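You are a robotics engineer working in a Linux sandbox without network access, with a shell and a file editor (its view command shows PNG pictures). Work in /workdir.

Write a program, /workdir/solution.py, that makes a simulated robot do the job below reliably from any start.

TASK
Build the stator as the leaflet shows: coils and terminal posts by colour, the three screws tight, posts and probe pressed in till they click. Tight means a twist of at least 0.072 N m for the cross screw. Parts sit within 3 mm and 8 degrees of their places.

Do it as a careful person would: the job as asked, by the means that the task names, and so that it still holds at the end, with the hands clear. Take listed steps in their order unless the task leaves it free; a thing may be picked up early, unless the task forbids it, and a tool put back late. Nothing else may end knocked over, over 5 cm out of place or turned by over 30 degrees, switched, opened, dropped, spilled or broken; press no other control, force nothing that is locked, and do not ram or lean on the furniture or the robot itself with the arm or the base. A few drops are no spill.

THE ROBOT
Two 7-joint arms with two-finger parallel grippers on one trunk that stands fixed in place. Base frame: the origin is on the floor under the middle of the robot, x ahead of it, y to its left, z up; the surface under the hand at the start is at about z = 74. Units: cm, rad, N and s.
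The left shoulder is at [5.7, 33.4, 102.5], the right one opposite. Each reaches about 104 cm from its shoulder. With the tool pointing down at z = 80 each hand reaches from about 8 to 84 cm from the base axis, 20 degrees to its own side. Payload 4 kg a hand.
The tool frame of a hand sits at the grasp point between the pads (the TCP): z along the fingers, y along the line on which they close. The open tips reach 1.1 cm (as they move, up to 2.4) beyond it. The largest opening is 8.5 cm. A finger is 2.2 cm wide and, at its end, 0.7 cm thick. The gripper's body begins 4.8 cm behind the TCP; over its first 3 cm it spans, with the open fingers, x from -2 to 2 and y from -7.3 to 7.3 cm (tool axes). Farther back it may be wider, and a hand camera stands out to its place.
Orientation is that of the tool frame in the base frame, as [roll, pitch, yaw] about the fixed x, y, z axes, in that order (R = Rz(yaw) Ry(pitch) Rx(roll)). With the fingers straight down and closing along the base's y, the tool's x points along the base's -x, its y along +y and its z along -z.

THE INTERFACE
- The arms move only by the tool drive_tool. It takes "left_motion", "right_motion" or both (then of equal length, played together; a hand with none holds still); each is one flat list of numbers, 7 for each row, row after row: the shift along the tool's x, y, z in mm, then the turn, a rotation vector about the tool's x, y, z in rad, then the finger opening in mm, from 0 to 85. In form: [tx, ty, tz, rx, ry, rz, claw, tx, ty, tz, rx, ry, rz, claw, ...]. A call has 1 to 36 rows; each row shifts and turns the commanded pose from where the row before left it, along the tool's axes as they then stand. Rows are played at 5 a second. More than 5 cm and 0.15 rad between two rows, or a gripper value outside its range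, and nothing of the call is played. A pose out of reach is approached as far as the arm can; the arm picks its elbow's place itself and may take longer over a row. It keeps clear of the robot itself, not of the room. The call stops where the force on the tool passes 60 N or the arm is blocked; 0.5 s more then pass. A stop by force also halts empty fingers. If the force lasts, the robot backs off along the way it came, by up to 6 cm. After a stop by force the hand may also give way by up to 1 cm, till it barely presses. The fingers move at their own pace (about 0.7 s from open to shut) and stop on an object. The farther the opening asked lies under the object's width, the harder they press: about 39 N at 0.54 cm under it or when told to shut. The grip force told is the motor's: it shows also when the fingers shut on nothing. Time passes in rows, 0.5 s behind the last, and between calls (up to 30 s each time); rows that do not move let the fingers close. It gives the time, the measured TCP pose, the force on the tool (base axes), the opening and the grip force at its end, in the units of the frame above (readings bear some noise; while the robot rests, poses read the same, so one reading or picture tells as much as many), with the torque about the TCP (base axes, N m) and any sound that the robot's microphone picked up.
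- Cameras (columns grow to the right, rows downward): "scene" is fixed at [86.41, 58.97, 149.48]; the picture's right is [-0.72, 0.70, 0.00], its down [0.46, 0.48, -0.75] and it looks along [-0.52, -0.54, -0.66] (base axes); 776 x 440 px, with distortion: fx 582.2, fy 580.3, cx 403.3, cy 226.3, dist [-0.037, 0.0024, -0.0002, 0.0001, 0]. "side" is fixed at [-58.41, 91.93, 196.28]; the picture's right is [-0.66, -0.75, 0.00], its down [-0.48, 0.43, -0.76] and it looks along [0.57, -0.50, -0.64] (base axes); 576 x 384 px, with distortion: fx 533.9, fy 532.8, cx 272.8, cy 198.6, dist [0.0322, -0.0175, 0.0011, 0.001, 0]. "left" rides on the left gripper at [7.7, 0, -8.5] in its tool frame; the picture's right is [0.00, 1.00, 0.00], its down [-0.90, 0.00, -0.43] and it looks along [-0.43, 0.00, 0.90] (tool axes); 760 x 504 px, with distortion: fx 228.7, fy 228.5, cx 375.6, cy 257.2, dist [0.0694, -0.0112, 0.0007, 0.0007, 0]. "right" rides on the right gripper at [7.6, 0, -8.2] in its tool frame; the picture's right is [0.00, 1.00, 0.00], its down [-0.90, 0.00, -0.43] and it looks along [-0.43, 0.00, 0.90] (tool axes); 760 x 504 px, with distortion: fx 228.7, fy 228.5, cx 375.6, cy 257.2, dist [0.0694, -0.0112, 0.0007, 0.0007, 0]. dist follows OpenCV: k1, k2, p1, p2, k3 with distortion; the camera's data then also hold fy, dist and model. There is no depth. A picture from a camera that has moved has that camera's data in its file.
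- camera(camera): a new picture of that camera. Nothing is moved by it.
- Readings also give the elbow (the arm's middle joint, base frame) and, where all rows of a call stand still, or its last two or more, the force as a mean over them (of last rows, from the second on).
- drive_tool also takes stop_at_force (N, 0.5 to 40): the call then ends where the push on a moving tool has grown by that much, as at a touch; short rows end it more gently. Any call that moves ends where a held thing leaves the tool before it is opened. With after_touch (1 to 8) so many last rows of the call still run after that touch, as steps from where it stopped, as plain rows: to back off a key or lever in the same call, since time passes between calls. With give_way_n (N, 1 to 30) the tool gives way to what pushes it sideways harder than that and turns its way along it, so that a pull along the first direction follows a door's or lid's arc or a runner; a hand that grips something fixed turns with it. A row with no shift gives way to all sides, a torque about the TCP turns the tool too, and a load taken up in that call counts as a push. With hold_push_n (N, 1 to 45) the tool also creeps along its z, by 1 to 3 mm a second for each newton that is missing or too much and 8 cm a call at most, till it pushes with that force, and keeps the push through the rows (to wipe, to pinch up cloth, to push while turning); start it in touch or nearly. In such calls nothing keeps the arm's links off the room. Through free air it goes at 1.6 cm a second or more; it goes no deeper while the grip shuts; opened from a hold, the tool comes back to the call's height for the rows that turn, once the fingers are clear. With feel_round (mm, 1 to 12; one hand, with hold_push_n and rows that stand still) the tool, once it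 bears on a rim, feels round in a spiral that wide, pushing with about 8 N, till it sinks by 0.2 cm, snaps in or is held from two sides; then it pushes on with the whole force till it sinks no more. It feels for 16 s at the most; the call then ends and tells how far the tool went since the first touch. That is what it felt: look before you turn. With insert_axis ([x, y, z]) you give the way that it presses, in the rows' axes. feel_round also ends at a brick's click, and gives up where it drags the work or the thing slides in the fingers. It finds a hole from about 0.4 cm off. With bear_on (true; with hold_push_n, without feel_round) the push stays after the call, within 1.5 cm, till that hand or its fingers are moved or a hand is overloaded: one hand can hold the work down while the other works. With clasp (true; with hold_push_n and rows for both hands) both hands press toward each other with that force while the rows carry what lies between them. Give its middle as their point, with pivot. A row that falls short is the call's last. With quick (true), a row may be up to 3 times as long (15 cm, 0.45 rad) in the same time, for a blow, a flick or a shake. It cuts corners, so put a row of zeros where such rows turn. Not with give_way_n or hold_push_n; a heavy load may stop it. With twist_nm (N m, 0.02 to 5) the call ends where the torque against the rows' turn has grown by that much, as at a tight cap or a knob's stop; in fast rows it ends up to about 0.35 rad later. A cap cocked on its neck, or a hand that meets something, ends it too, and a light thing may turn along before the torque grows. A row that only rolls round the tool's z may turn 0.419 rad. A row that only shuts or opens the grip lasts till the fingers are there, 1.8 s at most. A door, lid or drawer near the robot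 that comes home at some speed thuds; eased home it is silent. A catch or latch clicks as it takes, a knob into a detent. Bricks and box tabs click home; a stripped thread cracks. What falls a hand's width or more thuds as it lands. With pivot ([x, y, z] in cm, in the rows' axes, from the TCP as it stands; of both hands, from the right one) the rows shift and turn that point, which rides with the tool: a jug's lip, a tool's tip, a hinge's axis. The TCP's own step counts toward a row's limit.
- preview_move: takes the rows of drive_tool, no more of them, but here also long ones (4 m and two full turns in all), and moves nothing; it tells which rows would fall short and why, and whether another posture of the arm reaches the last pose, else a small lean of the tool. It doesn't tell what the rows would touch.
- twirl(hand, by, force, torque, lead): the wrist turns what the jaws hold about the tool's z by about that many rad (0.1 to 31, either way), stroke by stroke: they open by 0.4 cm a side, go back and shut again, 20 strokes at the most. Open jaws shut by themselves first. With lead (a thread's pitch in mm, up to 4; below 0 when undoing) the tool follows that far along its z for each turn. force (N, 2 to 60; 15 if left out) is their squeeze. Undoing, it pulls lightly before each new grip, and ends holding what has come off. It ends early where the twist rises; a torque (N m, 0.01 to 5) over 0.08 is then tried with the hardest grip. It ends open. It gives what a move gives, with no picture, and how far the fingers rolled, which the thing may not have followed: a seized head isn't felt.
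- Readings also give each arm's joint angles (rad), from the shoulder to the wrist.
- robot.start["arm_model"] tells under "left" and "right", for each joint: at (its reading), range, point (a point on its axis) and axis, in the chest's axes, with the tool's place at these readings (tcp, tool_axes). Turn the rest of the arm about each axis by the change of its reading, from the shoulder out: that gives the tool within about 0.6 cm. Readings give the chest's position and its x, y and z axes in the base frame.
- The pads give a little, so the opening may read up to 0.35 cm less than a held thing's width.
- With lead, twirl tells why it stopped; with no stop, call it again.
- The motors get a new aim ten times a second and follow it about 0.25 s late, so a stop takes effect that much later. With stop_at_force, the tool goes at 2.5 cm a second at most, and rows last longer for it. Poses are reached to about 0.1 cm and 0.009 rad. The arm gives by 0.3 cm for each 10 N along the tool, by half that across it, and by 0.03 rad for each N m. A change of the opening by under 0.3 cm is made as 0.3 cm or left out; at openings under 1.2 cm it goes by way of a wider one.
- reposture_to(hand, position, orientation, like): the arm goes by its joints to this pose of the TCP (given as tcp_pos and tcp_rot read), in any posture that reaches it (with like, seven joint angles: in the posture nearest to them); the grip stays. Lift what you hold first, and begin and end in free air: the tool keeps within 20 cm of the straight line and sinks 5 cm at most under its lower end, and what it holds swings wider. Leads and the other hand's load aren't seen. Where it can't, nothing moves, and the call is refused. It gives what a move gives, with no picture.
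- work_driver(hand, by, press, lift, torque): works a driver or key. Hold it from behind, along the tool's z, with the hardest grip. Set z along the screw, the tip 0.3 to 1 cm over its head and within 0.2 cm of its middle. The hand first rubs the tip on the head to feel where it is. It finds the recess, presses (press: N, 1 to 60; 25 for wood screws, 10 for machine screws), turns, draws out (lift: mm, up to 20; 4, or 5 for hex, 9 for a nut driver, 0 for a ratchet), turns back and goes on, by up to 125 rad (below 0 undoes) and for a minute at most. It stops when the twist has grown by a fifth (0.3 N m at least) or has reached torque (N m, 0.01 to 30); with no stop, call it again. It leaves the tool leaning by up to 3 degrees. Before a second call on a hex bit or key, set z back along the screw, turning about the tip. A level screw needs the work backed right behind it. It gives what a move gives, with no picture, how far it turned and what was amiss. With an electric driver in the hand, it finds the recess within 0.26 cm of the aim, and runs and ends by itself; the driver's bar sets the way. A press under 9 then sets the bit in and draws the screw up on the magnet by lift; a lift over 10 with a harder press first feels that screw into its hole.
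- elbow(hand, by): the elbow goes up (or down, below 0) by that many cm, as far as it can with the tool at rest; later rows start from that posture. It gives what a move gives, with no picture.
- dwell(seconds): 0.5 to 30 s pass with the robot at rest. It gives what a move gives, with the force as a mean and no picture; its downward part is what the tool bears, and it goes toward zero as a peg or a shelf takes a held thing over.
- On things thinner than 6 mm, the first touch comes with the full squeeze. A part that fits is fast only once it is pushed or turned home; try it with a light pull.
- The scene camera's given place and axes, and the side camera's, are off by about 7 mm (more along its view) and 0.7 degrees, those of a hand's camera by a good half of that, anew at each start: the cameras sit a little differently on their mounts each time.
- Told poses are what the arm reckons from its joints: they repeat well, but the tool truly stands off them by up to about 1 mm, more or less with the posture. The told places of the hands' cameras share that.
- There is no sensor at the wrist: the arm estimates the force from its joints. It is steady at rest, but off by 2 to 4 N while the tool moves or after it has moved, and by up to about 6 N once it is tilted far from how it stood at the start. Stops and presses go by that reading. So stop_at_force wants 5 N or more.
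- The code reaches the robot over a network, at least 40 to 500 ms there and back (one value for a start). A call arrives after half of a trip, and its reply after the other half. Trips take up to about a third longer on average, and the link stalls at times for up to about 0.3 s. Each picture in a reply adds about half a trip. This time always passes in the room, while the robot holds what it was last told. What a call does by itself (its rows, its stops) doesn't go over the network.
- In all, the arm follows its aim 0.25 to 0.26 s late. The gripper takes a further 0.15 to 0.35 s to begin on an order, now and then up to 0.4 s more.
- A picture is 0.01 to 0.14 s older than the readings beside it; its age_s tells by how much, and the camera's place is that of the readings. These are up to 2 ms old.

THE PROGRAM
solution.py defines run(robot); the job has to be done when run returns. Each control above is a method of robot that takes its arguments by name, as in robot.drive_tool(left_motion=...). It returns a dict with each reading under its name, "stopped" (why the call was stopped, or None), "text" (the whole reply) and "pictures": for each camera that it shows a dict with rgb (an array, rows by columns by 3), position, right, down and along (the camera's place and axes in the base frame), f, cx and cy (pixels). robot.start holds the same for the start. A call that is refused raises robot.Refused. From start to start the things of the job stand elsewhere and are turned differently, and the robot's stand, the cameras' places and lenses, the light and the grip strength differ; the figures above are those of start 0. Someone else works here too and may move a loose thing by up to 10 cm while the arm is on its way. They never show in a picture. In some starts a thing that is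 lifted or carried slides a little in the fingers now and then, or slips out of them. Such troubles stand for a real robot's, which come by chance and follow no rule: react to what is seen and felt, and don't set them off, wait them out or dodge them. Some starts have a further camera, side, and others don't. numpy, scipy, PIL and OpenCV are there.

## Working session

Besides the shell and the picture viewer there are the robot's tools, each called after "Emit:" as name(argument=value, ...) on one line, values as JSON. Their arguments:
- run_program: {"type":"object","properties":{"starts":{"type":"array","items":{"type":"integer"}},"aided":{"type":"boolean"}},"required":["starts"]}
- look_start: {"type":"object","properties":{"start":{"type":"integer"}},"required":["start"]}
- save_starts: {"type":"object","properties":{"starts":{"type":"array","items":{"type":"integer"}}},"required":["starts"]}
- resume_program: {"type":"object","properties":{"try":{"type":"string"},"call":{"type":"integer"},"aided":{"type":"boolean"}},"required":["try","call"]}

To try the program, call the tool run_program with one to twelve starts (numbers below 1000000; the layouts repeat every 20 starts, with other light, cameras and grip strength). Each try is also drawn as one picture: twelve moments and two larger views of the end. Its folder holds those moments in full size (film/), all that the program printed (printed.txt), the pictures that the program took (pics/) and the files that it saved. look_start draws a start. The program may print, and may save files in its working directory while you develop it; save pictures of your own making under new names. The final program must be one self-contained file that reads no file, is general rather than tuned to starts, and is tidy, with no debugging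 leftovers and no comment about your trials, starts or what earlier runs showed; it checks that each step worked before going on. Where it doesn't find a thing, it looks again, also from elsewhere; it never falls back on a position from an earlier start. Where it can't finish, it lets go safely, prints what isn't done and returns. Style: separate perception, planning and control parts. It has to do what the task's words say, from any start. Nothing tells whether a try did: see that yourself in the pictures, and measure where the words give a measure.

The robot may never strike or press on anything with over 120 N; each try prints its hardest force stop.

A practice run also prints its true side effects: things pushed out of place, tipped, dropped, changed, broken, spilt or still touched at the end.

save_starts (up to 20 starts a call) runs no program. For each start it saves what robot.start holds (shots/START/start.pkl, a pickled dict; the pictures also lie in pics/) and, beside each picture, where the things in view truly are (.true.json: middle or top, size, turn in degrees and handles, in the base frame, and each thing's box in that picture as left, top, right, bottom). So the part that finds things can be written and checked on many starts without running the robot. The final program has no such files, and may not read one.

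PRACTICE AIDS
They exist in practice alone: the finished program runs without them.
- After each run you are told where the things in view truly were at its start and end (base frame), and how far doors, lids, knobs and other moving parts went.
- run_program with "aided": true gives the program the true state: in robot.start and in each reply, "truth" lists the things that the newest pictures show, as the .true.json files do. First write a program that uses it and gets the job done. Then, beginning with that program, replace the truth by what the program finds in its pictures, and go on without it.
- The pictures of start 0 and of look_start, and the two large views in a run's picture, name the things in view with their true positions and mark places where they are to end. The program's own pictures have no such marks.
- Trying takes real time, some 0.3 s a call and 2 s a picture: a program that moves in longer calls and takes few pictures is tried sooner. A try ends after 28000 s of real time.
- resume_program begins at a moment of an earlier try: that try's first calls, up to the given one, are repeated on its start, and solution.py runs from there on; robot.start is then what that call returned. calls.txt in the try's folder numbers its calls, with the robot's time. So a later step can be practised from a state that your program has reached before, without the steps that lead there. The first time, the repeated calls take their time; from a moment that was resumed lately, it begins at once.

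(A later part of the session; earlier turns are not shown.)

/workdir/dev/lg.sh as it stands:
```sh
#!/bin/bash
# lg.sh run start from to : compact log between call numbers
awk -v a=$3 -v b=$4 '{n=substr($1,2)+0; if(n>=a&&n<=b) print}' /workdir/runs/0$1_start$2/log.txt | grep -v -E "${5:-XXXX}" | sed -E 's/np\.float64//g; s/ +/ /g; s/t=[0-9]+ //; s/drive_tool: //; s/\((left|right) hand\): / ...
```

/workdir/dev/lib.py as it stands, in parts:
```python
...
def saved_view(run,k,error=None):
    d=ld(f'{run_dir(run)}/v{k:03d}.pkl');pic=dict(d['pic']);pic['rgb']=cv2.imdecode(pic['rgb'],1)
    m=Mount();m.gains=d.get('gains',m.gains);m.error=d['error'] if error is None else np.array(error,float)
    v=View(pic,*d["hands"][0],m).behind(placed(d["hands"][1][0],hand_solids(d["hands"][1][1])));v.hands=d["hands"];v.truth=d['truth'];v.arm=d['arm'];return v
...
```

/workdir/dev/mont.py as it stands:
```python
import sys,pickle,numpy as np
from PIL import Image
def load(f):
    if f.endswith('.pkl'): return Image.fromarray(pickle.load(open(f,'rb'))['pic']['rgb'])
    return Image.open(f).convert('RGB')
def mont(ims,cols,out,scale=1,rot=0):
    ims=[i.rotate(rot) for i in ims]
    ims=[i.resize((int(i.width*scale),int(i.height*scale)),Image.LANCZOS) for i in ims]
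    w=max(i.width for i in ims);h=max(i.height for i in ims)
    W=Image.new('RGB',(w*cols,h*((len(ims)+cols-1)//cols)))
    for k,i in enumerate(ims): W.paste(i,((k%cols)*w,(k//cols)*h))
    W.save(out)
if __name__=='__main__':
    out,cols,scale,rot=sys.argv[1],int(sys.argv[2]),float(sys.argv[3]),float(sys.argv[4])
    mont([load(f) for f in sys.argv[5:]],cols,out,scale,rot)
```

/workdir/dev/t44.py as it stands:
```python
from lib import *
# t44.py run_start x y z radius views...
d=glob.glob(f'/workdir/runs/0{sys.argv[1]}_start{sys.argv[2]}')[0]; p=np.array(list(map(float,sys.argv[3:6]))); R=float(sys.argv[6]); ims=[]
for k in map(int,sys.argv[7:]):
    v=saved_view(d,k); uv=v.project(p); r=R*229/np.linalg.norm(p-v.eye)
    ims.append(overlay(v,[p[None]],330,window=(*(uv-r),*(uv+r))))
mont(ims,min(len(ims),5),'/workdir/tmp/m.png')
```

Emit:
run_program(starts=[32,33,34,35,36,37,38,39,40,41,42,43], aided=true)

```text
start 32: the program ran to its end; ended at 1153 s after 444 calls; force stops 0; side effects: none; picture: runs/041_start32/film.png
truly, at the start (base frame, cm): stator housing middle [50.3, 2.5, 77.3], turned -11.0 degrees; red stator coil middle [46.3, 15.2, 77.1], turned -17.0 degrees; yellow stator coil middle [49.3, 33.0, 77.1], turned 30.0 degrees; blue stator coil middle [49.7, 22.3, 77.1], turned -177.0 degrees; red stator coil middle [68.6, 33.9, 77.1], turned 44.0 degrees; yellow stator coil middle [61.1, 22.1, 77.1], turned -142.0 degrees; blue stator coil middle [40.1, 23.3, 77.1], turned -113.0 degrees; connection ring middle [45.1, -22.1, 74.9], turned 173.0 degrees; cross screw middle [57.6, -9.2, 74.3], turned -86.0 degrees; cross screw middle [57.0, -14.5, 74.3], turned -77.0 degrees; cross screw middle [57.5, -23.4, 74.3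], turned -128.0 degrees; red terminal post middle [63.0, -26.6, 76.1], turned -90.0 degrees; yellow terminal post middle [52.1, -44.4, 74.7], turned -154.0 degrees; blue terminal post middle [77.8, -25.0, 74.7], turned 25.0 degrees; temperature probe middle [69.1, -37.6, 74.7], turned 33.0 degrees; cross screwdriver middle [44.9, -35.3, 75.5], turned -4.0 degrees
truly, at the end (base frame, cm): stator housing middle [50.3, 2.5, 77.3], turned -11.0 degrees; red stator coil middle [47.1, 3.0, 78.4], turned 169.0 degrees; yellow stator coil middle [52.5, 5.0, 78.4], turned 49.0 degrees; blue stator coil middle [49.2, 5.6, 78.4], turned 110.0 degrees; red stator coil middle [53.4, 1.8, 78.4], turned -11.0 degrees; yellow stator coil middle [48.2, 0.1, 78.4], turned -131.0 degrees; blue stator coil middle [51.4, -0.6, 78.4], turned -71.0 degrees; connection ring middle [60.5, -11.2, 75.0], turned 95.0 degrees; cross screw middle [57.0, -14.5, 74.3], turned -77.0 degrees; cross screw middle [57.5, -23.4, 74.3], turned -128.0 degrees; red terminal post middle [63.0, -26.6, 76.1], turned -90.0 degrees; yellow terminal post middle [52.1, -44.4, 74.7], turned -154.0 degrees; blue terminal post middle [77.8, -25.0, 74.7], turned 25.0 degrees; temperature probe middle [69.1, -37.6, 74.7], turned 33.0 degrees; cross screwdriver middle [44.9, -35.3, 75.5], turned -4.0 degrees
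red coils: the red coil has got away
ring: the ring has got away
ring: no ring is to be seen
Not done: ring, screw 1, screw 2, screw 3, tightening screw 1, tightening screw 2, tightening screw 3, laying the screwdriver down, blue post, red post, yellow post, probe, putting the screwdriver back

start 33: the program ran to its end; ended at 2291 s after 1088 calls; force stops 0; side effects: none; picture: runs/041_start33/film.png
truly, at the start (base frame, cm): stator housing middle [29.3, 4.2, 77.3], turned 169.0 degrees; red stator coil middle [42.0, 12.6, 77.1], turned 154.0 degrees; yellow stator coil middle [44.8, 34.7, 77.1], turned -61.0 degrees; blue stator coil middle [33.0, 47.3, 77.1], turned -59.0 degrees; red stator coil middle [45.6, 44.2, 77.1], turned -19.0 degrees; yellow stator coil middle [41.9, 28.0, 77.1], turned -162.0 degrees; blue stator coil middle [23.8, 34.1, 77.1], turned -128.0 degrees; connection ring middle [28.5, -15.8, 74.9], turned 25.0 degrees; cross screw middle [39.4, -8.3, 74.3], turned 93.0 degrees; cross screw middle [48.0, -15.8, 75.4], turned -90.0 degrees; cross screw middle [40.9, -25.9, 74.3], turned 14.0 degrees; red terminal post middle [42.0, -22.1, 74.7], turned -2.0 degrees; yellow terminal post middle [62.6, -25.3, 74.7], turned -72.0 degrees; blue terminal post middle [56.8, -20.9, 74.7], turned -48.0 degrees; temperature probe middle [46.0, -40.8, 74.7], turned 68.0 degrees; leaflet middle [63.4, 6.9, 87.3], turned -85.0 degrees
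truly, at the end (base frame, cm): stator housing middle [29.4, 4.2, 77.3], turned 169.0 degrees; red stator coil middle [26.2, 4.7, 78.4], turned 169.0 degrees; yellow stator coil middle [31.5, 6.6, 78.4], turned 50.0 degrees; blue stator coil middle [30.4, 1.1, 78.4], turned -72.0 degrees; red stator coil middle [32.6, 3.6, 78.4], turned -11.0 degrees; yellow stator coil middle [27.2, 1.7, 78.4], turned -131.0 degrees; blue stator coil middle [28.4, 7.3, 78.4], turned 110.0 degrees; connection ring middle [29.5, 5.0, 81.5], turned 169.0 degrees; cross screw middle [33.6, -0.2, 81.2], turned 149.0 degrees; cross screw middle [48.0, -15.8, 75.4], turned -124.0 degrees; cross screw middle [23.8, 1.7, 81.2], turned -103.0 degrees; red terminal post middle [42.0, -22.1, 74.7], turned -2.0 degrees; yellow terminal post middle [62.6, -25.3, 74.7], turned -72.0 degrees; blue terminal post middle [56.8, -20.9, 74.7], turned -48.0 degrees; temperature probe middle [46.0, -40.8, 74.7], turned 68.0 degrees; cross screwdriver middle [30.7, -35.1, 75.5], turned 0.0 degrees
red coils: the red coil has got away
yellow coils: the yellow coil has got away
screw 3: the screw couldn't be picked up
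screw 3: the screw couldn't be picked up
screw 3: the screw couldn't be picked up
screw 3: the screw couldn't be picked up
screw 3: the screw couldn't be picked up
screw 3: the screw couldn't be picked up
screw 3: the screw couldn't be picked up
screw 3: the screw couldn't be picked up
Not done: screw 3, tightening screw 1, tightening screw 2, tightening screw 3, laying the screwdriver down, blue post, red post, yellow post, probe, putting the screwdriver back

start 34: the program ran to its end; ended at 1960 s after 738 calls; force stops 0; side effects: none; picture: runs/041_start34/film.png
truly, at the start (base frame, cm): stator housing middle [35.4, -6.1, 77.3], turned 130.0 degrees; red stator coil middle [29.6, 13.4, 77.1], turned 106.0 degrees; yellow stator coil middle [46.0, 10.5, 77.1], turned 180.0 degrees; blue stator coil middle [40.7, 23.2, 77.1], turned -158.0 degrees; red stator coil middle [48.7, 26.7, 77.1], turned 177.0 degrees; yellow stator coil middle [37.3, 9.0, 77.1], turned 89.0 degrees; blue stator coil middle [34.2, 20.8, 77.1], turned -54.0 degrees; connection ring middle [29.8, -28.0, 74.9], turned -42.0 degrees; cross screw middle [50.9, -6.5, 74.4], turned 14.0 degrees; cross screw middle [55.8, -6.7, 74.3], turned 124.0 degrees; cross screw middle [41.7, -32.0, 74.3], turned -98.0 degrees; red terminal post middle [61.4, -22.3, 74.7], turned 168.0 degrees; yellow terminal post middle [54.0, -37.8, 74.7], turned -179.0 degrees; blue terminal post middle [68.1, -20.0, 74.7], turned -13.0 degrees; temperature probe middle [62.6, -44.1, 74.7], turned -72.0 degrees; leaflet middle [71.5, 5.2, 87.3], turned -89.0 degrees
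truly, at the end (base frame, cm): stator housing middle [35.4, -6.1, 77.3], turned 130.0 degrees; red stator coil middle [37.5, -8.6, 78.4], turned -50.0 degrees; yellow stator coil middle [32.3, -6.6, 78.4], turned -170.0 degrees; blue stator coil middle [36.6, -3.0, 78.4], turned 70.0 degrees; red stator coil middle [33.4, -3.6, 78.4], turned 132.0 degrees; yellow stator coil middle [38.7, -5.5, 78.4], turned 10.0 degrees; blue stator coil middle [34.3, -9.1, 78.4], turned -110.0 degrees; connection ring middle [36.1, -5.6, 81.5], turned 130.0 degrees; cross screw middle [29.5, -4.5, 80.7], turned 63.0 degrees; cross screw middle [35.9, -12.2, 80.7], turned 27.0 degrees; cross screw middle [40.1, -2.2, 80.7], turned 150.0 degrees; red terminal post middle [39.6, -7.6, 83.2], turned -11.0 degrees; yellow terminal post middle [34.7, -1.8, 83.2], turned -85.0 degrees; blue terminal post middle [32.1, -8.9, 83.2], turned -126.0 degrees; temperature probe middle [31.4, -1.3, 79.8], turned -154.0 degrees; cross screwdriver middle [31.2, -44.9, 75.5], turned 3.0 degrees
tightening screw 2: the screwdriver has got away
tightening screw 3: the screwdriver has got away
The stator is built.

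start 35: the program ran to its end; ended at 1873 s after 688 calls; force stops 0; side effects: none; picture: runs/041_start35/film.png
truly, at the start (base frame, cm): stator housing middle [48.2, 1.8, 77.3], turned -113.0 degrees; red stator coil middle [36.7, 20.8, 77.1], turned 36.0 degrees; yellow stator coil middle [53.7, 18.1, 77.1], turned 35.0 degrees; blue stator coil middle [31.3, 50.2, 77.1], turned -22.0 degrees; red stator coil middle [32.7, 37.6, 77.1], turned 107.0 degrees; yellow stator coil middle [46.2, 23.6, 77.1], turned -160.0 degrees; blue stator coil middle [40.8, 31.2, 77.1], turned -90.0 degrees; connection ring middle [36.2, -21.0, 74.9], turned 172.0 degrees; cross screw middle [61.4, 2.0, 74.3], turned 21.0 degrees; cross screw middle [63.1, -12.9, 74.3], turned 3.0 degrees; cross screw middle [63.7, -4.8, 74.3], turned -17.0 degrees; red terminal post middle [62.6, -26.9, 74.7], turned -71.0 degrees; yellow terminal post middle [69.3, -23.0, 74.7], turned 4.0 degrees; blue terminal post middle [63.6, -21.2, 74.7], turned 22.0 degrees; temperature probe middle [51.4, -39.4, 74.7], turned 73.0 degrees; leaflet middle [76.7, 5.6, 87.3], turned -93.0 degrees
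truly, at the end (base frame, cm): stator housing middle [48.2, 1.8, 77.3], turned -114.0 degrees; red stator coil middle [49.5, 4.7, 78.4], turned 67.0 degrees; yellow stator coil middle [50.0, -0.9, 78.4], turned -53.0 degrees; blue stator coil middle [51.4, 2.1, 78.4], turned 7.0 degrees; red stator coil middle [46.8, -1.2, 78.4], turned -113.0 degrees; yellow stator coil middle [46.2, 4.4, 78.4], turned 126.0 degrees; blue stator coil middle [45.0, 1.5, 78.4], turned -175.0 degrees; connection ring middle [47.4, 2.2, 81.5], turned -114.0 degrees; red terminal post middle [47.7, 6.2, 83.2], turned -40.0 degrees; yellow terminal post middle [44.6, -0.8, 83.2], turned -47.0 degrees; blue terminal post middle [52.2, 0.0, 83.2], turned -68.0 degrees; temperature probe middle [45.6, -4.0, 79.8], turned -128.0 degrees; cross screwdriver middle [37.8, -34.8, 75.5], turned 5.0 degrees
ring: the ring has got away
screw 1: the screw has got away
screw 2: the screw has got away
tightening screw 3: the screwdriver has got away
The stator is built.

start 36: the program ran to its end; ended at 1098 s after 304 calls; force stops 0; side effects: st coil1 on the floor; picture: runs/041_start36/film.png
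truly, at the start (base frame, cm): stator housing middle [67.6, -3.0, 77.3], turned -69.0 degrees; red stator coil middle [48.9, 2.6, 77.1], turned 75.0 degrees; yellow stator coil middle [50.0, 26.3, 77.1], turned -164.0 degrees; blue stator coil middle [58.9, 36.0, 77.1], turned 87.0 degrees; red stator coil middle [69.3, 32.6, 77.1], turned -166.0 degrees; yellow stator coil middle [58.5, 13.7, 77.1], turned 46.0 degrees; blue stator coil middle [43.4, 27.4, 77.1], turned -158.0 degrees; connection ring middle [47.7, -20.2, 74.9], turned 168.0 degrees; cross screw middle [53.8, -3.2, 74.3], turned -140.0 degrees; cross screw middle [60.4, -18.1, 74.3], turned -122.0 degrees; cross screw middle [63.0, -25.0, 74.3], turned 115.0 degrees; red terminal post middle [62.0, -32.8, 74.7], turned -160.0 degrees; yellow terminal post middle [57.5, -31.9, 74.7], turned -80.0 degrees; blue terminal post middle [76.8, -29.2, 74.7], turned -160.0 degrees; temperature probe middle [57.7, -25.4, 74.7], turned -180.0 degrees; cross screwdriver middle [50.4, -41.0, 75.5], turned -14.0 degrees
truly, at the end (base frame, cm): stator housing middle [67.6, -3.0, 77.3], turned -69.0 degrees; yellow stator coil middle [50.0, 26.3, 77.1], turned -164.0 degrees; blue stator coil middle [58.9, 36.0, 77.1], turned 87.0 degrees; red stator coil middle [66.4, -0.1, 78.4], turned 111.0 degrees; yellow stator coil middle [59.9, 15.7, 77.1], turned -10.0 degrees; blue stator coil middle [43.4, 27.4, 77.1], turned -158.0 degrees; connection ring middle [47.7, -20.2, 74.9], turned 168.0 degrees; cross screw middle [53.8, -3.2, 74.3], turned -140.0 degrees; cross screw middle [63.0, -25.0, 74.3], turned 115.0 degrees; red terminal post middle [62.0, -32.8, 74.7], turned -160.0 degrees; yellow terminal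 post middle [57.5, -31.9, 74.7], turned -80.0 degrees; blue terminal post middle [76.8, -29.2, 74.7], turned -160.0 degrees; temperature probe middle [57.7, -25.4, 74.7], turned -180.0 degrees; cross screwdriver middle [50.4, -41.0, 75.5], turned -14.0 degrees
red coils: the red coil has got away
red coils: no red coil is to be seen
Not done: red coils, yellow coils, blue coils, ring, screw 1, screw 2, screw 3, tightening screw 1, tightening screw 2, tightening screw 3, laying the screwdriver down, blue post, red post, yellow post, probe, putting the screwdriver back

start 37: the program ran to its end; ended at 2575 s after 913 calls; force stops 1, the hardest at 60 N; side effects: none; picture: runs/041_start37/film.png
truly, at the start (base frame, cm): stator housing middle [56.9, 1.6, 77.3], turned -16.0 degrees; red stator coil middle [44.7, 14.9, 77.1], turned -134.0 degrees; yellow stator coil middle [56.1, 29.1, 77.1], turned 110.0 degrees; blue stator coil middle [38.9, 41.0, 77.1], turned 0.0 degrees; red stator coil middle [61.7, 41.9, 77.1], turned 63.0 degrees; yellow stator coil middle [41.4, 8.0, 77.1], turned 31.0 degrees; blue stator coil middle [45.0, 29.0, 77.1], turned -112.0 degrees; connection ring middle [43.4, -16.9, 74.9], turned 20.0 degrees; cross screw middle [72.8, -17.4, 74.3], turned -104.0 degrees; cross screw middle [71.0, -11.4, 74.3], turned 30.0 degrees; cross screw middle [67.8, -19.7, 74.4], turned 118.0 degrees; red terminal post middle [50.9, -35.3, 74.7], turned 171.0 degrees; yellow terminal post middle [45.3, -42.4, 74.7], turned -56.0 degrees; blue terminal post middle [63.0, -23.0, 76.1], turned -90.0 degrees; temperature probe middle [68.9, -36.6, 74.7], turned 141.0 degrees; cross screwdriver middle [50.4, -29.0, 75.5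], turned 1.0 degrees
truly, at the end (base frame, cm): stator housing middle [56.9, 1.4, 77.3], turned -16.0 degrees; red stator coil middle [53.7, 2.3, 78.4], turned 163.0 degrees; yellow stator coil middle [54.5, -0.9, 78.4], turned -137.0 degrees; blue stator coil middle [56.1, 4.6, 78.4], turned 103.0 degrees; red stator coil middle [60.0, 0.4, 78.4], turned -16.0 degrees; yellow stator coil middle [59.2, 3.6, 78.4], turned 44.0 degrees; blue stator coil middle [57.6, -1.8, 78.4], turned -76.0 degrees; connection ring middle [56.6, 0.5, 81.5], turned -17.0 degrees; cross screw middle [55.1, -4.4, 80.7], turned -175.0 degrees; cross screw middle [62.6, 3.3, 80.7], turned 166.0 degrees; cross screw middle [53.1, 6.2, 80.7], turned -124.0 degrees; red terminal post middle [52.5, 0.3, 83.2], turned -119.0 degrees; yellow terminal post middle [59.8, -1.8, 83.2], turned -153.0 degrees; blue terminal post middle [58.1, 5.6, 83.2], turned -61.0 degrees; temperature probe middle [62.9, -0.4, 79.8], turned -92.0 degrees; cross screwdriver middle [50.2, -28.5, 75.3], turned 4.0 degrees
tightening screw 1: the screwdriver has got away
tightening screw 1: the screwdriver has got away
tightening screw 1: the handover failed
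tightening screw 1: the screwdriver has got away
tightening screw 1: the screwdriver has got away
tightening screw 1: the screwdriver has got away
laying the screwdriver down: the screwdriver has got away
red post: the red post has got away
The stator is built.

start 38: the program ran to its end; ended at 2418 s after 935 calls; force stops 0; side effects: none; picture: runs/041_start38/film.png
truly, at the start (base frame, cm): stator housing middle [57.5, -9.9, 77.3], turned 175.0 degrees; red stator coil middle [43.2, -4.3, 77.1], turned 62.0 degrees; yellow stator coil middle [67.4, 14.2, 77.1], turned 33.0 degrees; blue stator coil middle [54.9, 28.0, 77.1], turned -65.0 degrees; red stator coil middle [57.5, 19.5, 77.1], turned -134.0 degrees; yellow stator coil middle [63.5, 3.6, 77.1], turned -67.0 degrees; blue stator coil middle [43.0, 5.3, 77.1], turned -28.0 degrees; connection ring middle [38.0, -29.9, 74.9], turned -71.0 degrees; cross screw middle [70.8, -13.9, 74.3], turned -48.0 degrees; cross screw middle [58.1, -32.4, 74.3], turned -112.0 degrees; cross screw middle [69.2, -29.1, 74.3], turned -39.0 degrees; red terminal post middle [73.2, -45.5, 74.7], turned 41.0 degrees; yellow terminal post middle [71.5, -50.5, 74.7], turned -109.0 degrees; blue terminal post middle [57.4, -37.0, 74.7], turned -163.0 degrees; temperature probe middle [67.2, -58.9, 74.7], turned -89.0 degrees; cross screwdriver middle [46.4, -46.2, 75.5], turned -8.0 degrees
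truly, at the end (base frame, cm): stator housing middle [57.5, -9.9, 77.3], turned 175.0 degrees; red stator coil middle [60.8, -10.2, 78.4], turned -5.0 degrees; yellow stator coil middle [59.5, -7.2, 78.4], turned 53.0 degrees; blue stator coil middle [59.0, -12.9, 78.4], turned -65.0 degrees; red stator coil middle [54.4, -9.6, 78.4], turned 175.0 degrees; yellow stator coil middle [55.7, -12.5, 78.4], turned -125.0 degrees; blue stator coil middle [56.2, -6.9, 78.4], turned 113.0 degrees; connection ring middle [57.7, -9.0, 81.5], turned 175.0 degrees; cross screw middle [58.0, -3.8, 80.7], turned -150.0 degrees; cross screw middle [52.3, -13.0, 80.7], turned -165.0 degrees; cross screw middle [62.2, -13.8, 80.7], turned -112.0 degrees; red terminal post middle [61.6, -8.0, 83.2], turned -153.0 degrees; yellow terminal post middle [54.0, -7.4, 83.2], turned -169.0 degrees; blue terminal post middle [57.3, -14.3, 83.2], turned -130.0 degrees; temperature probe middle [51.3, -9.4, 79.8], turned 10.0 degrees; cross screwdriver middle [46.6, -45.9, 75.3], turned -6.0 degrees
screw 1: the screw has got away
tightening screw 1: the screwdriver has got away
tightening screw 1: the screwdriver has got away
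tightening screw 2: the screw doesn't get tight
tightening screw 2: the screwdriver has got away
probe: the probe has got away
The stator is built.

start 39: the program ran to its end; ended at 3700 s after 1386 calls; force stops 0; side effects: none; picture: runs/041_start39/film.png
truly, at the start (base frame, cm): stator housing middle [62.7, 6.9, 77.3], turned -101.0 degrees; red stator coil middle [43.9, 12.2, 77.1], turned -130.0 degrees; yellow stator coil middle [66.0, 23.1, 77.1], turned 44.0 degrees; blue stator coil middle [53.9, 28.6, 77.1], turned 21.0 degrees; red stator coil middle [55.8, 37.8, 77.1], turned -9.0 degrees; yellow stator coil middle [54.0, 18.9, 77.1], turned -105.0 degrees; blue stator coil middle [45.4, 27.6, 77.1], turned 109.0 degrees; connection ring middle [44.0, -17.3, 74.9], turned 69.0 degrees; cross screw middle [52.4, -4.5, 74.3], turned -5.0 degrees; cross screw middle [57.3, -12.2, 74.3], turned -172.0 degrees; cross screw middle [70.6, -11.8, 74.3], turned 72.0 degrees; red terminal post middle [76.0, -15.0, 74.7], turned 173.0 degrees; yellow terminal post middle [81.0, -22.2, 74.7], turned -74.0 degrees; blue terminal post middle [67.8, -20.0, 74.7], turned -87.0 degrees; temperature probe middle [68.3, -36.3, 74.7], turned -51.0 degrees; cross screwdriver middle [45.4, -35.4, 75.5], turned 18.0 degrees
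truly, at the end (base frame, cm): stator housing middle [62.7, 6.9, 77.3], turned -101.0 degrees; red stator coil middle [62.2, 3.7, 78.4], turned -100.0 degrees; yellow stator coil middle [60.2, 8.9, 78.4], turned 139.0 degrees; blue stator coil middle [65.8, 8.0, 78.4], turned 21.0 degrees; red stator coil middle [63.3, 10.1, 78.4], turned 80.0 degrees; yellow stator coil middle [65.1, 4.7, 78.4], turned -39.0 degrees; blue stator coil middle [59.6, 5.7, 78.4], turned -161.0 degrees; connection ring middle [61.8, 7.0, 81.5], turned -100.0 degrees; cross screw middle [56.7, 8.0, 80.7], turned 70.0 degrees; cross screw middle [65.2, 1.3, 80.7], turned -107.0 degrees; cross screw middle [67.0, 11.1, 80.7], turned -108.0 degrees; red terminal post middle [61.2, 11.0, 83.2], turned -58.0 degrees; yellow terminal post middle [59.9, 3.5, 83.2], turned -130.0 degrees; blue terminal post middle [67.0, 6.1, 83.2], turned -74.0 degrees; temperature probe middle [61.5, 0.7, 79.8], turned -26.0 degrees; cross screwdriver middle [45.2, -35.4, 75.5], turned 18.0 degrees
blue coils: the blue coil has got away
blue coils: the blue coil couldn't be picked up
blue coils: the blue coil couldn't be picked up
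blue coils: the blue coil couldn't be picked up
tightening screw 2: the screwdriver has got away
tightening screw 2: the screwdriver has got away
tightening screw 2: the screwdriver couldn't be picked up
tightening screw 2: the screwdriver couldn't be picked up
tightening screw 2: the screwdriver has got away
The stator is built.

start 40: the program ran to its end; ended at 4800 s after 1572 calls; force stops 0; side effects: none; picture: runs/041_start40/film.png
truly, at the start (base frame, cm): stator housing middle [41.1, 1.2, 77.3], turned -26.0 degrees; red stator coil middle [33.6, 17.3, 77.1], turned 15.0 degrees; yellow stator coil middle [57.7, 25.6, 77.1], turned -81.0 degrees; blue stator coil middle [33.5, 44.4, 77.1], turned 132.0 degrees; red stator coil middle [48.4, 30.8, 77.1], turned 9.0 degrees; yellow stator coil middle [42.5, 20.5, 77.1], turned -7.0 degrees; blue stator coil middle [33.8, 27.3, 77.1], turned 22.0 degrees; connection ring middle [32.1, -24.6, 74.9], turned -97.0 degrees; cross screw middle [39.9, -12.3, 74.3], turned 153.0 degrees; cross screw middle [61.2, -3.8, 74.3], turned -24.0 degrees; cross screw middle [59.2, -7.5, 74.4], turned 104.0 degrees; red terminal post middle [53.0, -31.6, 76.1], turned -90.0 degrees; yellow terminal post middle [53.0, -35.2, 76.1], turned -90.0 degrees; blue terminal post middle [56.1, -16.5, 74.7], turned 87.0 degrees; temperature probe middle [57.9, -25.8, 74.7], turned 16.0 degrees; leaflet middle [77.1, -10.8, 87.3], turned -82.0 degrees
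truly, at the end (base frame, cm): stator housing middle [41.1, 1.2, 77.3], turned -26.0 degrees; red stator coil middle [38.2, 2.6, 78.4], turned 152.0 degrees; yellow stator coil middle [38.3, -0.6, 78.4], turned -146.0 degrees; blue stator coil middle [41.3, -2.0, 78.4], turned -86.0 degrees; red stator coil middle [44.0, -0.2, 78.4], turned -22.0 degrees; yellow stator coil middle [43.7, 3.1, 78.4], turned 34.0 degrees; blue stator coil middle [40.8, 4.4, 78.4], turned 94.0 degrees; connection ring middle [40.6, 0.4, 81.5], turned -26.0 degrees; cross screw middle [38.4, -4.2, 81.2], turned 79.0 degrees; cross screw middle [38.1, 6.6, 81.2], turned -73.0 degrees; red terminal post middle [53.0, -31.6, 76.1], turned -90.0 degrees; yellow terminal post middle [53.0, -35.2, 76.1], turned -90.0 degrees; blue terminal post middle [55.6, -16.6, 74.7], turned 179.0 degrees; temperature probe middle [57.9, -25.8, 74.7], turned 16.0 degrees
blue coils: the blue coil has got away
blue coils: the blue coil has got away
screw 3: the screw has got away
screw 3: the screw has got away
tightening screw 1: the screwdriver has got away
tightening screw 1: the screwdriver has got away
tightening screw 1: the screwdriver couldn't be picked up
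tightening screw 1: no screwdriver is to be seen
Not done: tightening screw 1, tightening screw 2, tightening screw 3, laying the screwdriver down, blue post, red post, yellow post, probe, putting the screwdriver back

start 41: the program ran to its end; ended at 1461 s after 597 calls; force stops 0; side effects: st driver on the floor; picture: runs/041_start41/film.png
truly, at the start (base frame, cm): stator housing middle [57.5, 10.5, 77.3], turned 82.0 degrees; red stator coil middle [37.7, 19.1, 77.1], turned 167.0 degrees; yellow stator coil middle [67.7, 33.4, 77.1], turned -82.0 degrees; blue stator coil middle [39.4, 36.8, 77.1], turned 17.0 degrees; red stator coil middle [65.7, 40.9, 77.1], turned 110.0 degrees; yellow stator coil middle [56.0, 25.1, 77.1], turned -18.0 degrees; blue stator coil middle [51.1, 31.7, 77.1], turned 61.0 degrees; connection ring middle [41.8, -8.2, 74.9], turned 16.0 degrees; cross screw middle [57.1, -10.5, 74.4], turned -111.0 degrees; cross screw middle [57.6, -17.1, 74.3], turned -54.0 degrees; cross screw middle [69.6, -24.9, 74.3], turned 51.0 degrees; red terminal post middle [63.0, -30.2, 76.1], turned -139.0 degrees; yellow terminal post middle [75.5, -25.0, 74.7], turned 152.0 degrees; blue terminal post middle [68.0, -31.6, 74.7], turned 118.0 degrees; temperature probe middle [55.3, -36.3, 74.7], turned 60.0 degrees; cross screwdriver middle [47.8, -27.3, 75.5], turned -1.0 degrees
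truly, at the end (base frame, cm): stator housing middle [57.4, 10.5, 77.3], turned 82.0 degrees; red stator coil middle [57.1, 7.3, 78.4], turned -98.0 degrees; yellow stator coil middle [60.0, 8.6, 78.4], turned -38.0 degrees; blue stator coil middle [60.5, 11.7, 78.4], turned 22.0 degrees; red stator coil middle [57.8, 13.7, 78.4], turned 82.0 degrees; yellow stator coil middle [54.9, 12.6, 78.4], turned 144.0 degrees; blue stator coil middle [54.4, 9.3, 78.4], turned -158.0 degrees; connection ring middle [58.3, 10.4, 81.5], turned 82.0 degrees; cross screw middle [54.7, 15.9, 81.2], turned -62.0 degrees; cross screw middle [63.5, 9.7, 81.2], turned -89.0 degrees; cross screw middle [53.3, 6.0, 81.2], turned -90.0 degrees; red terminal post middle [63.0, -30.2, 76.1], turned -139.0 degrees; yellow terminal post middle [75.5, -25.0, 74.7], turned 152.0 degrees; blue terminal post middle [68.0, -31.6, 74.7], turned 118.0 degrees; temperature probe middle [55.3, -36.3, 74.7], turned 60.0 degrees
blue coils: the blue coil has got away
blue coils: the blue coil has got away
tightening screw 1: the screwdriver has got away
tightening screw 1: no screwdriver is to be seen
Not done: tightening screw 1, tightening screw 2, tightening screw 3, laying the screwdriver down, blue post, red post, yellow post, probe, putting the screwdriver back

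start 42: the program ran to its end; ended at 919 s after 426 calls; force stops 0; side effects: none; picture: runs/041_start42/film.png
truly, at the start (base frame, cm): stator housing middle [58.1, 13.3, 77.3], turned 52.0 degrees; red stator coil middle [34.9, 8.5, 77.1], turned 18.0 degrees; yellow stator coil middle [55.0, 31.2, 77.1], turned 124.0 degrees; blue stator coil middle [33.1, 26.6, 77.1], turned -19.0 degrees; red stator coil middle [50.7, 39.2, 77.1], turned -38.0 degrees; yellow stator coil middle [43.4, 26.2, 77.1], turned 154.0 degrees; blue stator coil middle [32.5, 37.1, 77.1], turned -10.0 degrees; connection ring middle [43.0, -15.0, 74.9], turned 8.0 degrees; cross screw middle [63.8, 0.4, 74.3], turned 172.0 degrees; cross screw middle [52.7, -0.6, 74.3], turned 13.0 degrees; cross screw middle [67.6, -11.4, 74.3], turned 71.0 degrees; red terminal post middle [68.8, -16.8, 74.7], turned -3.0 degrees; yellow terminal post middle [52.9, -14.7, 74.7], turned 159.0 degrees; blue terminal post middle [62.9, -16.7, 74.7], turned 150.0 degrees; temperature probe middle [69.3, -27.8, 74.7], turned -88.0 degrees; cross screwdriver middle [41.0, -30.3, 75.5], turned 19.0 degrees
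truly, at the end (base frame, cm): stator housing middle [58.1, 13.3, 77.3], turned 52.0 degrees; red stator coil middle [59.9, 15.8, 78.4], turned 52.0 degrees; yellow stator coil middle [56.8, 16.2, 78.4], turned 112.0 degrees; blue stator coil middle [61.2, 12.8, 78.4], turned -9.0 degrees; red stator coil middle [56.1, 10.6, 78.4], turned -128.0 degrees; yellow stator coil middle [59.2, 10.3, 78.4], turned -68.0 degrees; blue stator coil middle [54.9, 13.6, 78.4], turned 172.0 degrees; connection ring middle [58.7, 12.6, 81.5], turned 52.0 degrees; cross screw middle [63.8, 0.4, 74.3], turned 172.0 degrees; cross screw middle [52.7, -0.6, 74.3], turned 13.0 degrees; cross screw middle [50.4, -14.4, 74.3], turned 12.0 degrees; red terminal post middle [68.8, -16.8, 74.7], turned -3.0 degrees; yellow terminal post middle [52.9, -14.7, 74.7], turned 154.0 degrees; blue terminal post middle [62.9, -16.7, 74.7], turned 150.0 degrees; temperature probe middle [69.3, -27.8, 74.7], turned -88.0 degrees; cross screwdriver middle [41.0, -30.3, 75.5], turned 19.0 degrees
screw 1: the screw has got away
screw 1: the handover failed
screw 1: the handover failed
screw 1: the handover failed
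screw 1: the handover failed
screw 1: the handover failed
screw 1: the handover failed
screw 1: the screw has got away
Not done: screw 1, screw 2, screw 3, tightening screw 1, tightening screw 2, tightening screw 3, laying the screwdriver down, blue post, red post, yellow post, probe, putting the screwdriver back

start 43: the program ran to its end; ended at 10787 s after 3128 calls; force stops 0; side effects: st driver on the floor; picture: runs/041_start43/film.png
truly, at the start (base frame, cm): stator housing middle [42.0, -9.0, 77.3], turned -144.0 degrees; red stator coil middle [37.7, 6.1, 77.1], turned -89.0 degrees; yellow stator coil middle [51.1, 12.2, 77.1], turned 91.0 degrees; blue stator coil middle [39.3, 29.0, 77.1], turned 16.0 degrees; red stator coil middle [53.0, 37.6, 77.1], turned -47.0 degrees; yellow stator coil middle [61.9, -0.8, 77.1], turned 97.0 degrees; blue stator coil middle [39.4, 14.3, 77.1], turned -110.0 degrees; connection ring middle [39.8, -28.0, 74.9], turned 166.0 degrees; cross screw middle [61.6, -9.0, 74.3], turned 47.0 degrees; cross screw middle [66.2, -25.2, 74.3], turned 9.0 degrees; cross screw middle [70.3, -25.1, 74.4], turned -124.0 degrees; red terminal post middle [78.3, -25.3, 74.7], turned -142.0 degrees; yellow terminal post middle [60.6, -46.1, 74.7], turned -52.0 degrees; blue terminal post middle [71.1, -19.9, 74.7], turned -54.0 degrees; temperature probe middle [52.5, -56.9, 74.7], turned -120.0 degrees; cross screwdriver middle [43.1, -42.0, 75.5], turned 5.0 degrees
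truly, at the end (base frame, cm): stator housing middle [42.0, -9.0, 77.3], turned -143.0 degrees; red stator coil middle [39.4, -10.9, 78.4], turned -144.0 degrees; yellow stator coil middle [41.7, -5.8, 78.4], turned 97.0 degrees; blue stator coil middle [45.0, -10.3, 78.4], turned -23.0 degrees; red stator coil middle [44.7, -7.1, 78.4], turned 36.0 degrees; yellow stator coil middle [42.4, -12.2, 78.4], turned -82.0 degrees; blue stator coil middle [39.0, -7.7, 78.4], turned 157.0 degrees; connection ring middle [41.5, -8.2, 81.5], turned -144.0 degrees; red terminal post middle [78.3, -25.3, 74.7], turned -142.0 degrees; yellow terminal post middle [60.6, -46.1, 74.7], turned -52.0 degrees; blue terminal post middle [71.1, -19.9, 74.7], turned -54.0 degrees; temperature probe middle [52.5, -56.9, 74.7], turned -120.0 degrees
red coils: the red coil has got away
blue coils: the blue coil has got away
blue coils: the blue coil has got away
blue coils: the blue coil has got away
blue coils: the blue coil has got away
blue coils: the blue coil couldn't be picked up
screw 1: the screw has got away
screw 2: the screw has got away
screw 3: the screw has got away
tightening screw 2: the screwdriver has got away
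tightening screw 2: the screwdriver couldn't be picked up
tightening screw 2: the screwdriver couldn't be picked up
tightening screw 2: the screwdriver couldn't be picked up
tightening screw 2: the screwdriver couldn't be picked up
tightening screw 2: the screwdriver couldn't be picked up
tightening screw 2: no screwdriver is to be seen
Not done: tightening screw 2, tightening screw 3, laying the screwdriver down, blue post, red post, yellow post, probe, putting the screwdriver back
```

```bash
cd /workdir; for s in 32 33 34 35 36 37 38 39 40 41 42 43; do echo "== $s"; grep -E "TEST DROP|LOST in" runs/041_start$s/log.txt | sed -E 's/ +/ /g; s/t=[0-9]+ //' | awk '/TEST DROP/{print; skip=1; next} skip{skip=0; next} {print}' | cut -c1-90; done
```

```text
== 32
[49 v15] TEST DROP red coil [52.2 11.18 85.86]
[215 v38] TEST DROP ring [53.97 -0.99 88.22]
== 33
[66 v18] TEST DROP red coil [46.5 28.36 85.8 ]
[234 v34] TEST DROP yellow coil [47.37 0.46 87.49]
== 34
[363 v46] TEST DROP screwdriver [27.11 -0.43 93.81]
[452 v57] TEST DROP screwdriver [47.81 -5.06 93.88]
== 35
[178 v33] TEST DROP ring [ 41.85 -20.16 82.38]
[229 v39] TEST DROP screw [ 46.84 -16.9 86.89]
[289 v44] TEST DROP screw [ 51.57 -18.9 82.32]
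[430 v55] TEST DROP screwdriver [55.21 10.87 94.12]
== 36
[70 v18] TEST DROP red coil [56.55 15.67 85. ]
== 37
[405 v55] TEST DROP screwdriver [64.01 15.34 87.53]
[430 v59] TEST DROP screwdriver [49.8 30.48 92.27]
[530 v70] TEST DROP screwdriver [64.75 15.13 88.16]
[549 v73] LOST in reposture_to screwdriver [63.31 24.47 94.59] [1.68, 4.08]
[568 v77] TEST DROP screwdriver [57.24 19.32 83.19]
[710 v96] LOST in reposture_to screwdriver [56.71 19.91 88.7 ] [2.12, 4.08]
[753 v101] LOST in drive_tool red post [ 50.81 -35.28 76.67] [2.12, 0.0]
== 38
[186 v36] TEST DROP screw [ 50.51 -25.96 79.73]
[327 v45] TEST DROP screwdriver [ 48.62 -29.73 86.19]
[347 v48] TEST DROP screwdriver [ 49.56 -21.22 84.87]
[615 v77] TEST DROP screwdriver [58.13 7.98 89.46]
[855 v93] TEST DROP probe [58.26 11.11 88.25]
== 39
[149 v30] TEST DROP blue coil [49.53 16.47 86.9 ]
[674 v119] TEST DROP screwdriver [63.53 0.35 93.6 ]
[763 v128] TEST DROP screwdriver [66.48 17.46 90.85]
[1106 v180] TEST DROP screwdriver [51.75 15.4 87.92]
== 40
[133 v28] LOST in reposture_to blue coil [41.81 6.59 86.41] [1.72, 1.95]
[189 v35] LOST in drive_tool blue coil [43.8 18.73 79.2 ] [1.69, 1.95]
[329 v50] TEST DROP screw [59.9 14.31 81.15]
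[357 v53] LOST in reposture_to screw [ 47.04 -13.98 86.55] [1.48, 0.0]
[451 v60] TEST DROP screwdriver [ 43.74 -13.4 89.08]
[584 v80] TEST DROP screwdriver [56.22 1.02 88.29]
== 41
[127 v27] LOST in drive_tool blue coil [51.1 31.6 85.15] [1.73, 2.05]
[141 v30] TEST DROP blue coil [56.81 31.98 86.56]
[377 v50] TEST DROP screwdriver [50.12 -9.09 89.43]
== 42
[194 v36] TEST DROP screw [45.21 -9.91 84.45]
[420 v51] TEST DROP screw [47.95 -7.81 86.4 ]
== 43
[43 v15] LOST in drive_tool red coil [37.81 6.06 79.05] [1.72, 2.04]
[139 v30] LOST in reposture_to blue coil [ 45.58 -11.2 86.67] [1.72, 2.04]
[178 v36] LOST in reposture_to blue coil [60.08 5.46 83.14] [3.32, 1.92]
[194 v39] LOST in drive_tool blue coil [60.5 8.5 83.64] [1.92, 1.92]
[213 v42] LOST in reposture_to blue coil [51.38 15.3 84.98] [1.92, 1.92]
[343 v65] TEST DROP screw [49.48 2.3 86.06]
[429 v74] LOST in drive_tool screw [53.1 5.33 81.96] [0.0, 1.6]
[492 v81] LOST in drive_tool screw [49.43 9.23 82.33] [0.0, 0.0]
[632 v97] LOST in reposture_to screwdriver [ 41.08 -27.13 89.58] [2.12, 4.04]
```

```bash
cd /workdir && W=170 dev/lg.sh 41 32 210 260 | head -20; cd dev; python t44.py 41 32 60.5 -11.2 75 10 39 40 41 42 43; python - <<'EOF'
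from lib import *
v=saved_view('/workdir/runs/041_start32',40)
for t in v.truth:
    if 'ring' in t['name']: print(t)
EOF
```

```text
[210 v38] gripped True 0.03 1.88 [-0.7 0. -1.1]
[215 v38] TEST DROP ring [53.97 -0.99 88.22]
[216 v38] LOST in drive_tool ring [51.8 1.94 88.4 ] [3.4, 2.04]
[216 v38] SETBACK ring the ring has got away
[219 v39] searched ring [54. 0. 74.18] []
[221 v40] searched ring [40. 0. 74.18] []
[223 v41] searched ring [54. 14. 74.18] []
[225 v42] searched ring [ 54. -14. 74.18] []
[228 v43] searched ring [68. 0. 74.18] []
[230 v44] searched ring [40. 14. 74.18] []
[232 v45] searched ring [ 40. -14. 74.18] []
[235 v46] searched ring [68. 14. 74.18] []
[240 v48] searched ring [ 68. -14. 74.18] []
[243 v49] searched ring [54. 28. 74.18] []
[245 v50] searched ring [40. 28. 74.18] []
[248 v51] searched ring [ 54. -28. 74.18] []
[251 v52] searched ring [68. 28. 74.18] []
[254 v53] searched ring [ 40. -28. 74.18] []
[256 v54] searched ring [ 68. -28. 74.18] []
[258 v55] searched ring [ 82. -14. 74.18] []
{'name': 'connection ring', 'centre': [60.5, -11.2, 75.0], 'size': [11.6, 12.0, 1.9], 'yaw': 95.0, 'tilt': 179, 'foot_top_z': [74.0, 76.1], 'handles': [[65.8, -10.8, 74.7]]}
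```

View /workdir/tmp/m.png

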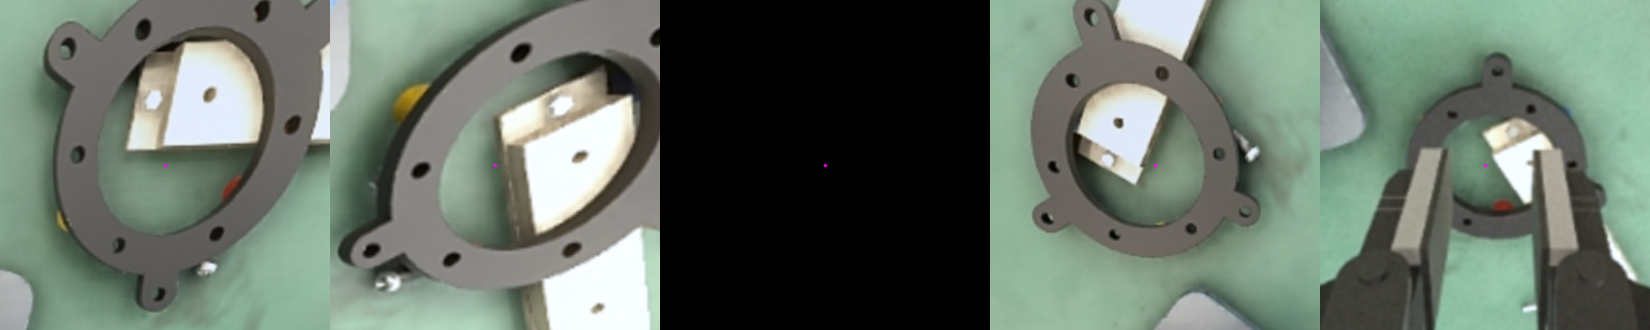

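```bash
cd /workdir && grep -n CHECKPOINT runs/041_start33/log.txt | tail -3; W=190 dev/lg.sh 41 33 440 560 | head -60
```

```text
121:[347 t=749 v49] CHECKPOINT next: screw 1
139:[412 t=884 v56] CHECKPOINT next: screw 2
155:[469 t=1004 v59] CHECKPOINT next: screw 3
[442 v58] stopped in row 10 the force on the tool changed by as much as was asked | 
[443 v58] gripped True -0.36 0.4 [0.9 3.5 3.1]
[453 v58] taker gap 0.88 [ 2.4 -2.7 1.6] [-4.2 6.7 2.8]
[458 v59] housing [ 0.01 0.02 -0.03] [ 0. -0.]
[458 v59] truth cross screw [-0.12 0.08 -0.2 ] tilt 1
[461 v59] stopped in row 13 the force on the tool changed by as much as was asked | 
[461 v59] inserted [-0.01 0.01 -0.01] [-0.3 0.2 1. ]
[468 v59] stopped in row 16 the force on the tool changed by as much as was asked | 
[468 v59] head at screw -0.34 [ 0.9 -0.1 0.4] 0.71
[469 v59] CHECKPOINT next: screw 3
[471 v60] searched screw [ 54. -14. 74.31] [(array([ 48. , -15.83, 75.71]), (0.57))]
[474 v61] NOT THERE screw [ 48. -15.83 75.71]
[476 v62] searched screw [ 40. -14. 74.31] [(array([ 48.11, -15.79, 75.71]), (0.73))]
[479 v63] pick screw left [ 48.08 -15.85 75.71] 0.72 [0.06 0. 0.86 0.58] 0
[483 v63] gripped False 0.04 0.0 [ 0.7 -0.9 1. ]
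[489 v64] pick screw left [ 48.1 -15.87 75.71] 0.67 [0.03 0. 0.86 0.58] 1
[494 v64] gripped False -0.1 0.0 [0. 0.1 2.1]
[500 v65] pick screw left [ 48.07 -15.82 75.71] 0.75 [0.06 0. 0.86 0.58] 2
[505 v65] gripped False 0.05 0.0 [ 0.1 -1. 2.6]
[511 v66] pick screw left [ 48.03 -15.78 75.71] 0.66 [0.05 0. 0.86 0.58] 3
[515 v66] gripped False 0.01 0.0 [ 0. -0.6 2.7]
[523 v68] pick screw left [ 48.13 -15.83 75.71] 0.69 [0.05 0. 0.86 0.58] 0
[528 v68] gripped False 0.0 0.0 [0.6 0.4 2. ]
[534 v69] pick screw left [ 48.11 -15.84 75.71] 0.71 [0.03 0. 0.86 0.58] 1
[537 v69] gripped False -0.04 0.0 [-0.1 1.7 3.4]
[540 v69] SETBACK screw 3 the screw couldn't be picked up
[546 v71] pick screw left [ 48.09 -15.85 75.71] 0.67 [0.02 0. 0.86 0.57] 2
[551 v71] gripped False 0.05 0.0 [ 0.3 -0.2 2.5]
[557 v72] pick screw left [ 48.05 -15.81 75.71] 0.69 [0.06 0. 0.86 0.57] 3
```

```bash
cd /workdir && W=190 dev/lg.sh 41 42 185 430 | head -70
```

```text
[185 v36] pick screw right [ 67.69 -11.48 74.43] 0.79 [0.32 0.12 0.42 0.98] 0
[189 v36] stopped in row 10 the force on the tool changed by as much as was asked | 
[190 v36] gripped True -0.08 0.4 [-2.7 0.2 -0.1]
[194 v36] TEST DROP screw [45.21 -9.91 84.45]
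[195 v36] LOST in drive_tool screw [46.57 -8.68 88.25] [2.4, 1.88]
[195 v36] SETBACK screw 1 the screw has got away
[197 v37] searched screw [ 40. -14. 74.1] [(array([63.77, 0.38, 74.33]), (0.92)), (array([52.55, -0.57, 74.33]), (0.83)), (array([50.31, -5.9 , 74.43]), (0.87))]
[202 v39] pick screw right [50.23 -5.85 74.43] 0.79 [0.1 0.01 0.42 1.05] 0
[206 v39] stopped in row 11 the force on the tool changed by as much as was asked | 
[207 v39] gripped True -0.09 0.4 [-0.1 0.7 0.6]
[218 v39] HANDOVER FAILED None 0.0
[220 v39] SETBACK screw 1 the handover failed
[227 v39] stopped in row 12 the force on the tool changed by as much as was asked | 
[227 v39] put down -0.12 [39.99 -1.02 74.32]
[235 v41] pick screw right [40.15 -1.09 74.43] 0.84 [0.18 0.01 0.42 1.05] 0
[241 v41] stopped in row 10 the force on the tool changed by as much as was asked | 
[242 v41] gripped True -0.09 0.4 [-0.8 1.2 0.6]
[252 v41] HANDOVER FAILED None 0.0
[254 v41] SETBACK screw 1 the handover failed
[262 v41] stopped in row 12 the force on the tool changed by as much as was asked | 
[262 v41] put down -0.12 [40.01 -1.03 74.31]
[270 v43] pick screw right [39.89 -1.06 74.43] 0.77 [0.15 0.03 0.42 1.05] 0
[274 v43] stopped in row 9 the force on the tool changed by as much as was asked | 
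[275 v43] gripped True -0.1 0.4 [-1.7 0.7 0.9]
[287 v43] HANDOVER FAILED None 0.0
[289 v43] SETBACK screw 1 the handover failed
[295 v43] stopped in row 11 the force on the tool changed by as much as was asked | 
[295 v43] put down -0.11 [40.03 -1.01 74.33]
[303 v45] pick screw right [39.97 -1.09 74.43] 0.86 [0.06 0.04 0.42 1.05] 0
[307 v45] stopped in row 11 the force on the tool changed by as much as was asked | 
[308 v45] gripped True -0.08 0.4 [-3.3 2. 0.7]
[320 v45] HANDOVER FAILED None 0.0
[322 v45] SETBACK screw 1 the handover failed
[330 v45] stopped in row 11 the force on the tool changed by as much as was asked | 
[330 v45] put down -0.09 [40.04 -1. 74.35]
[338 v47] pick screw right [40.09 -1.09 74.43] 0.78 [0.12 0.02 0.42 1.05] 0
[342 v47] stopped in row 8 the force on the tool changed by as much as was asked | 
[343 v47] gripped True -0.11 0.4 [-1.2 1.2 2.7]
[353 v47] HANDOVER FAILED None 0.0
[355 v47] SETBACK screw 1 the handover failed
[363 v47] stopped in row 12 the force on the tool changed by as much as was asked | 
[363 v47] put down -0.11 [39.97 -0.98 74.33]
[371 v49] pick screw right [40.05 -1.04 74.43] 0.9 [0.05 0.02 0.42 1.05] 0
[377 v49] stopped in row 10 the force on the tool changed by as much as was asked | 
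[378 v49] gripped True -0.09 0.4 [-3.1 1.1 -0.2]
[390 v49] HANDOVER FAILED None 0.0
[392 v49] SETBACK screw 1 the handover failed
[400 v49] stopped in row 12 the force on the tool changed by as much as was asked | 
[400 v49] put down -0.1 [40.04 -1.01 74.34]
[408 v51] pick screw right [40.07 -1.04 74.43] 0.86 [0.07 0.04 0.42 1.05] 0
[414 v51] stopped in row 10 the force on the tool changed by as much as was asked | 
[415 v51] gripped True -0.12 0.36 [-3. 2. 1.3]
[420 v51] TEST DROP screw [47.95 -7.81 86.4 ]
[421 v51] LOST in drive_tool screw [ 47.48 -11.35 87.53] [2.2, 1.88]
[421 v51] SETBACK screw 1 the screw has got away
[423 v52] searched screw [ 54. -14. 74.1] [(array([63.74, 0.37, 74.43]), (0.84)), (array([52.61, -0.57, 74.43]), (0.8)), (array([ 50.23, -14.44, 74.43]), (0.9))]
```

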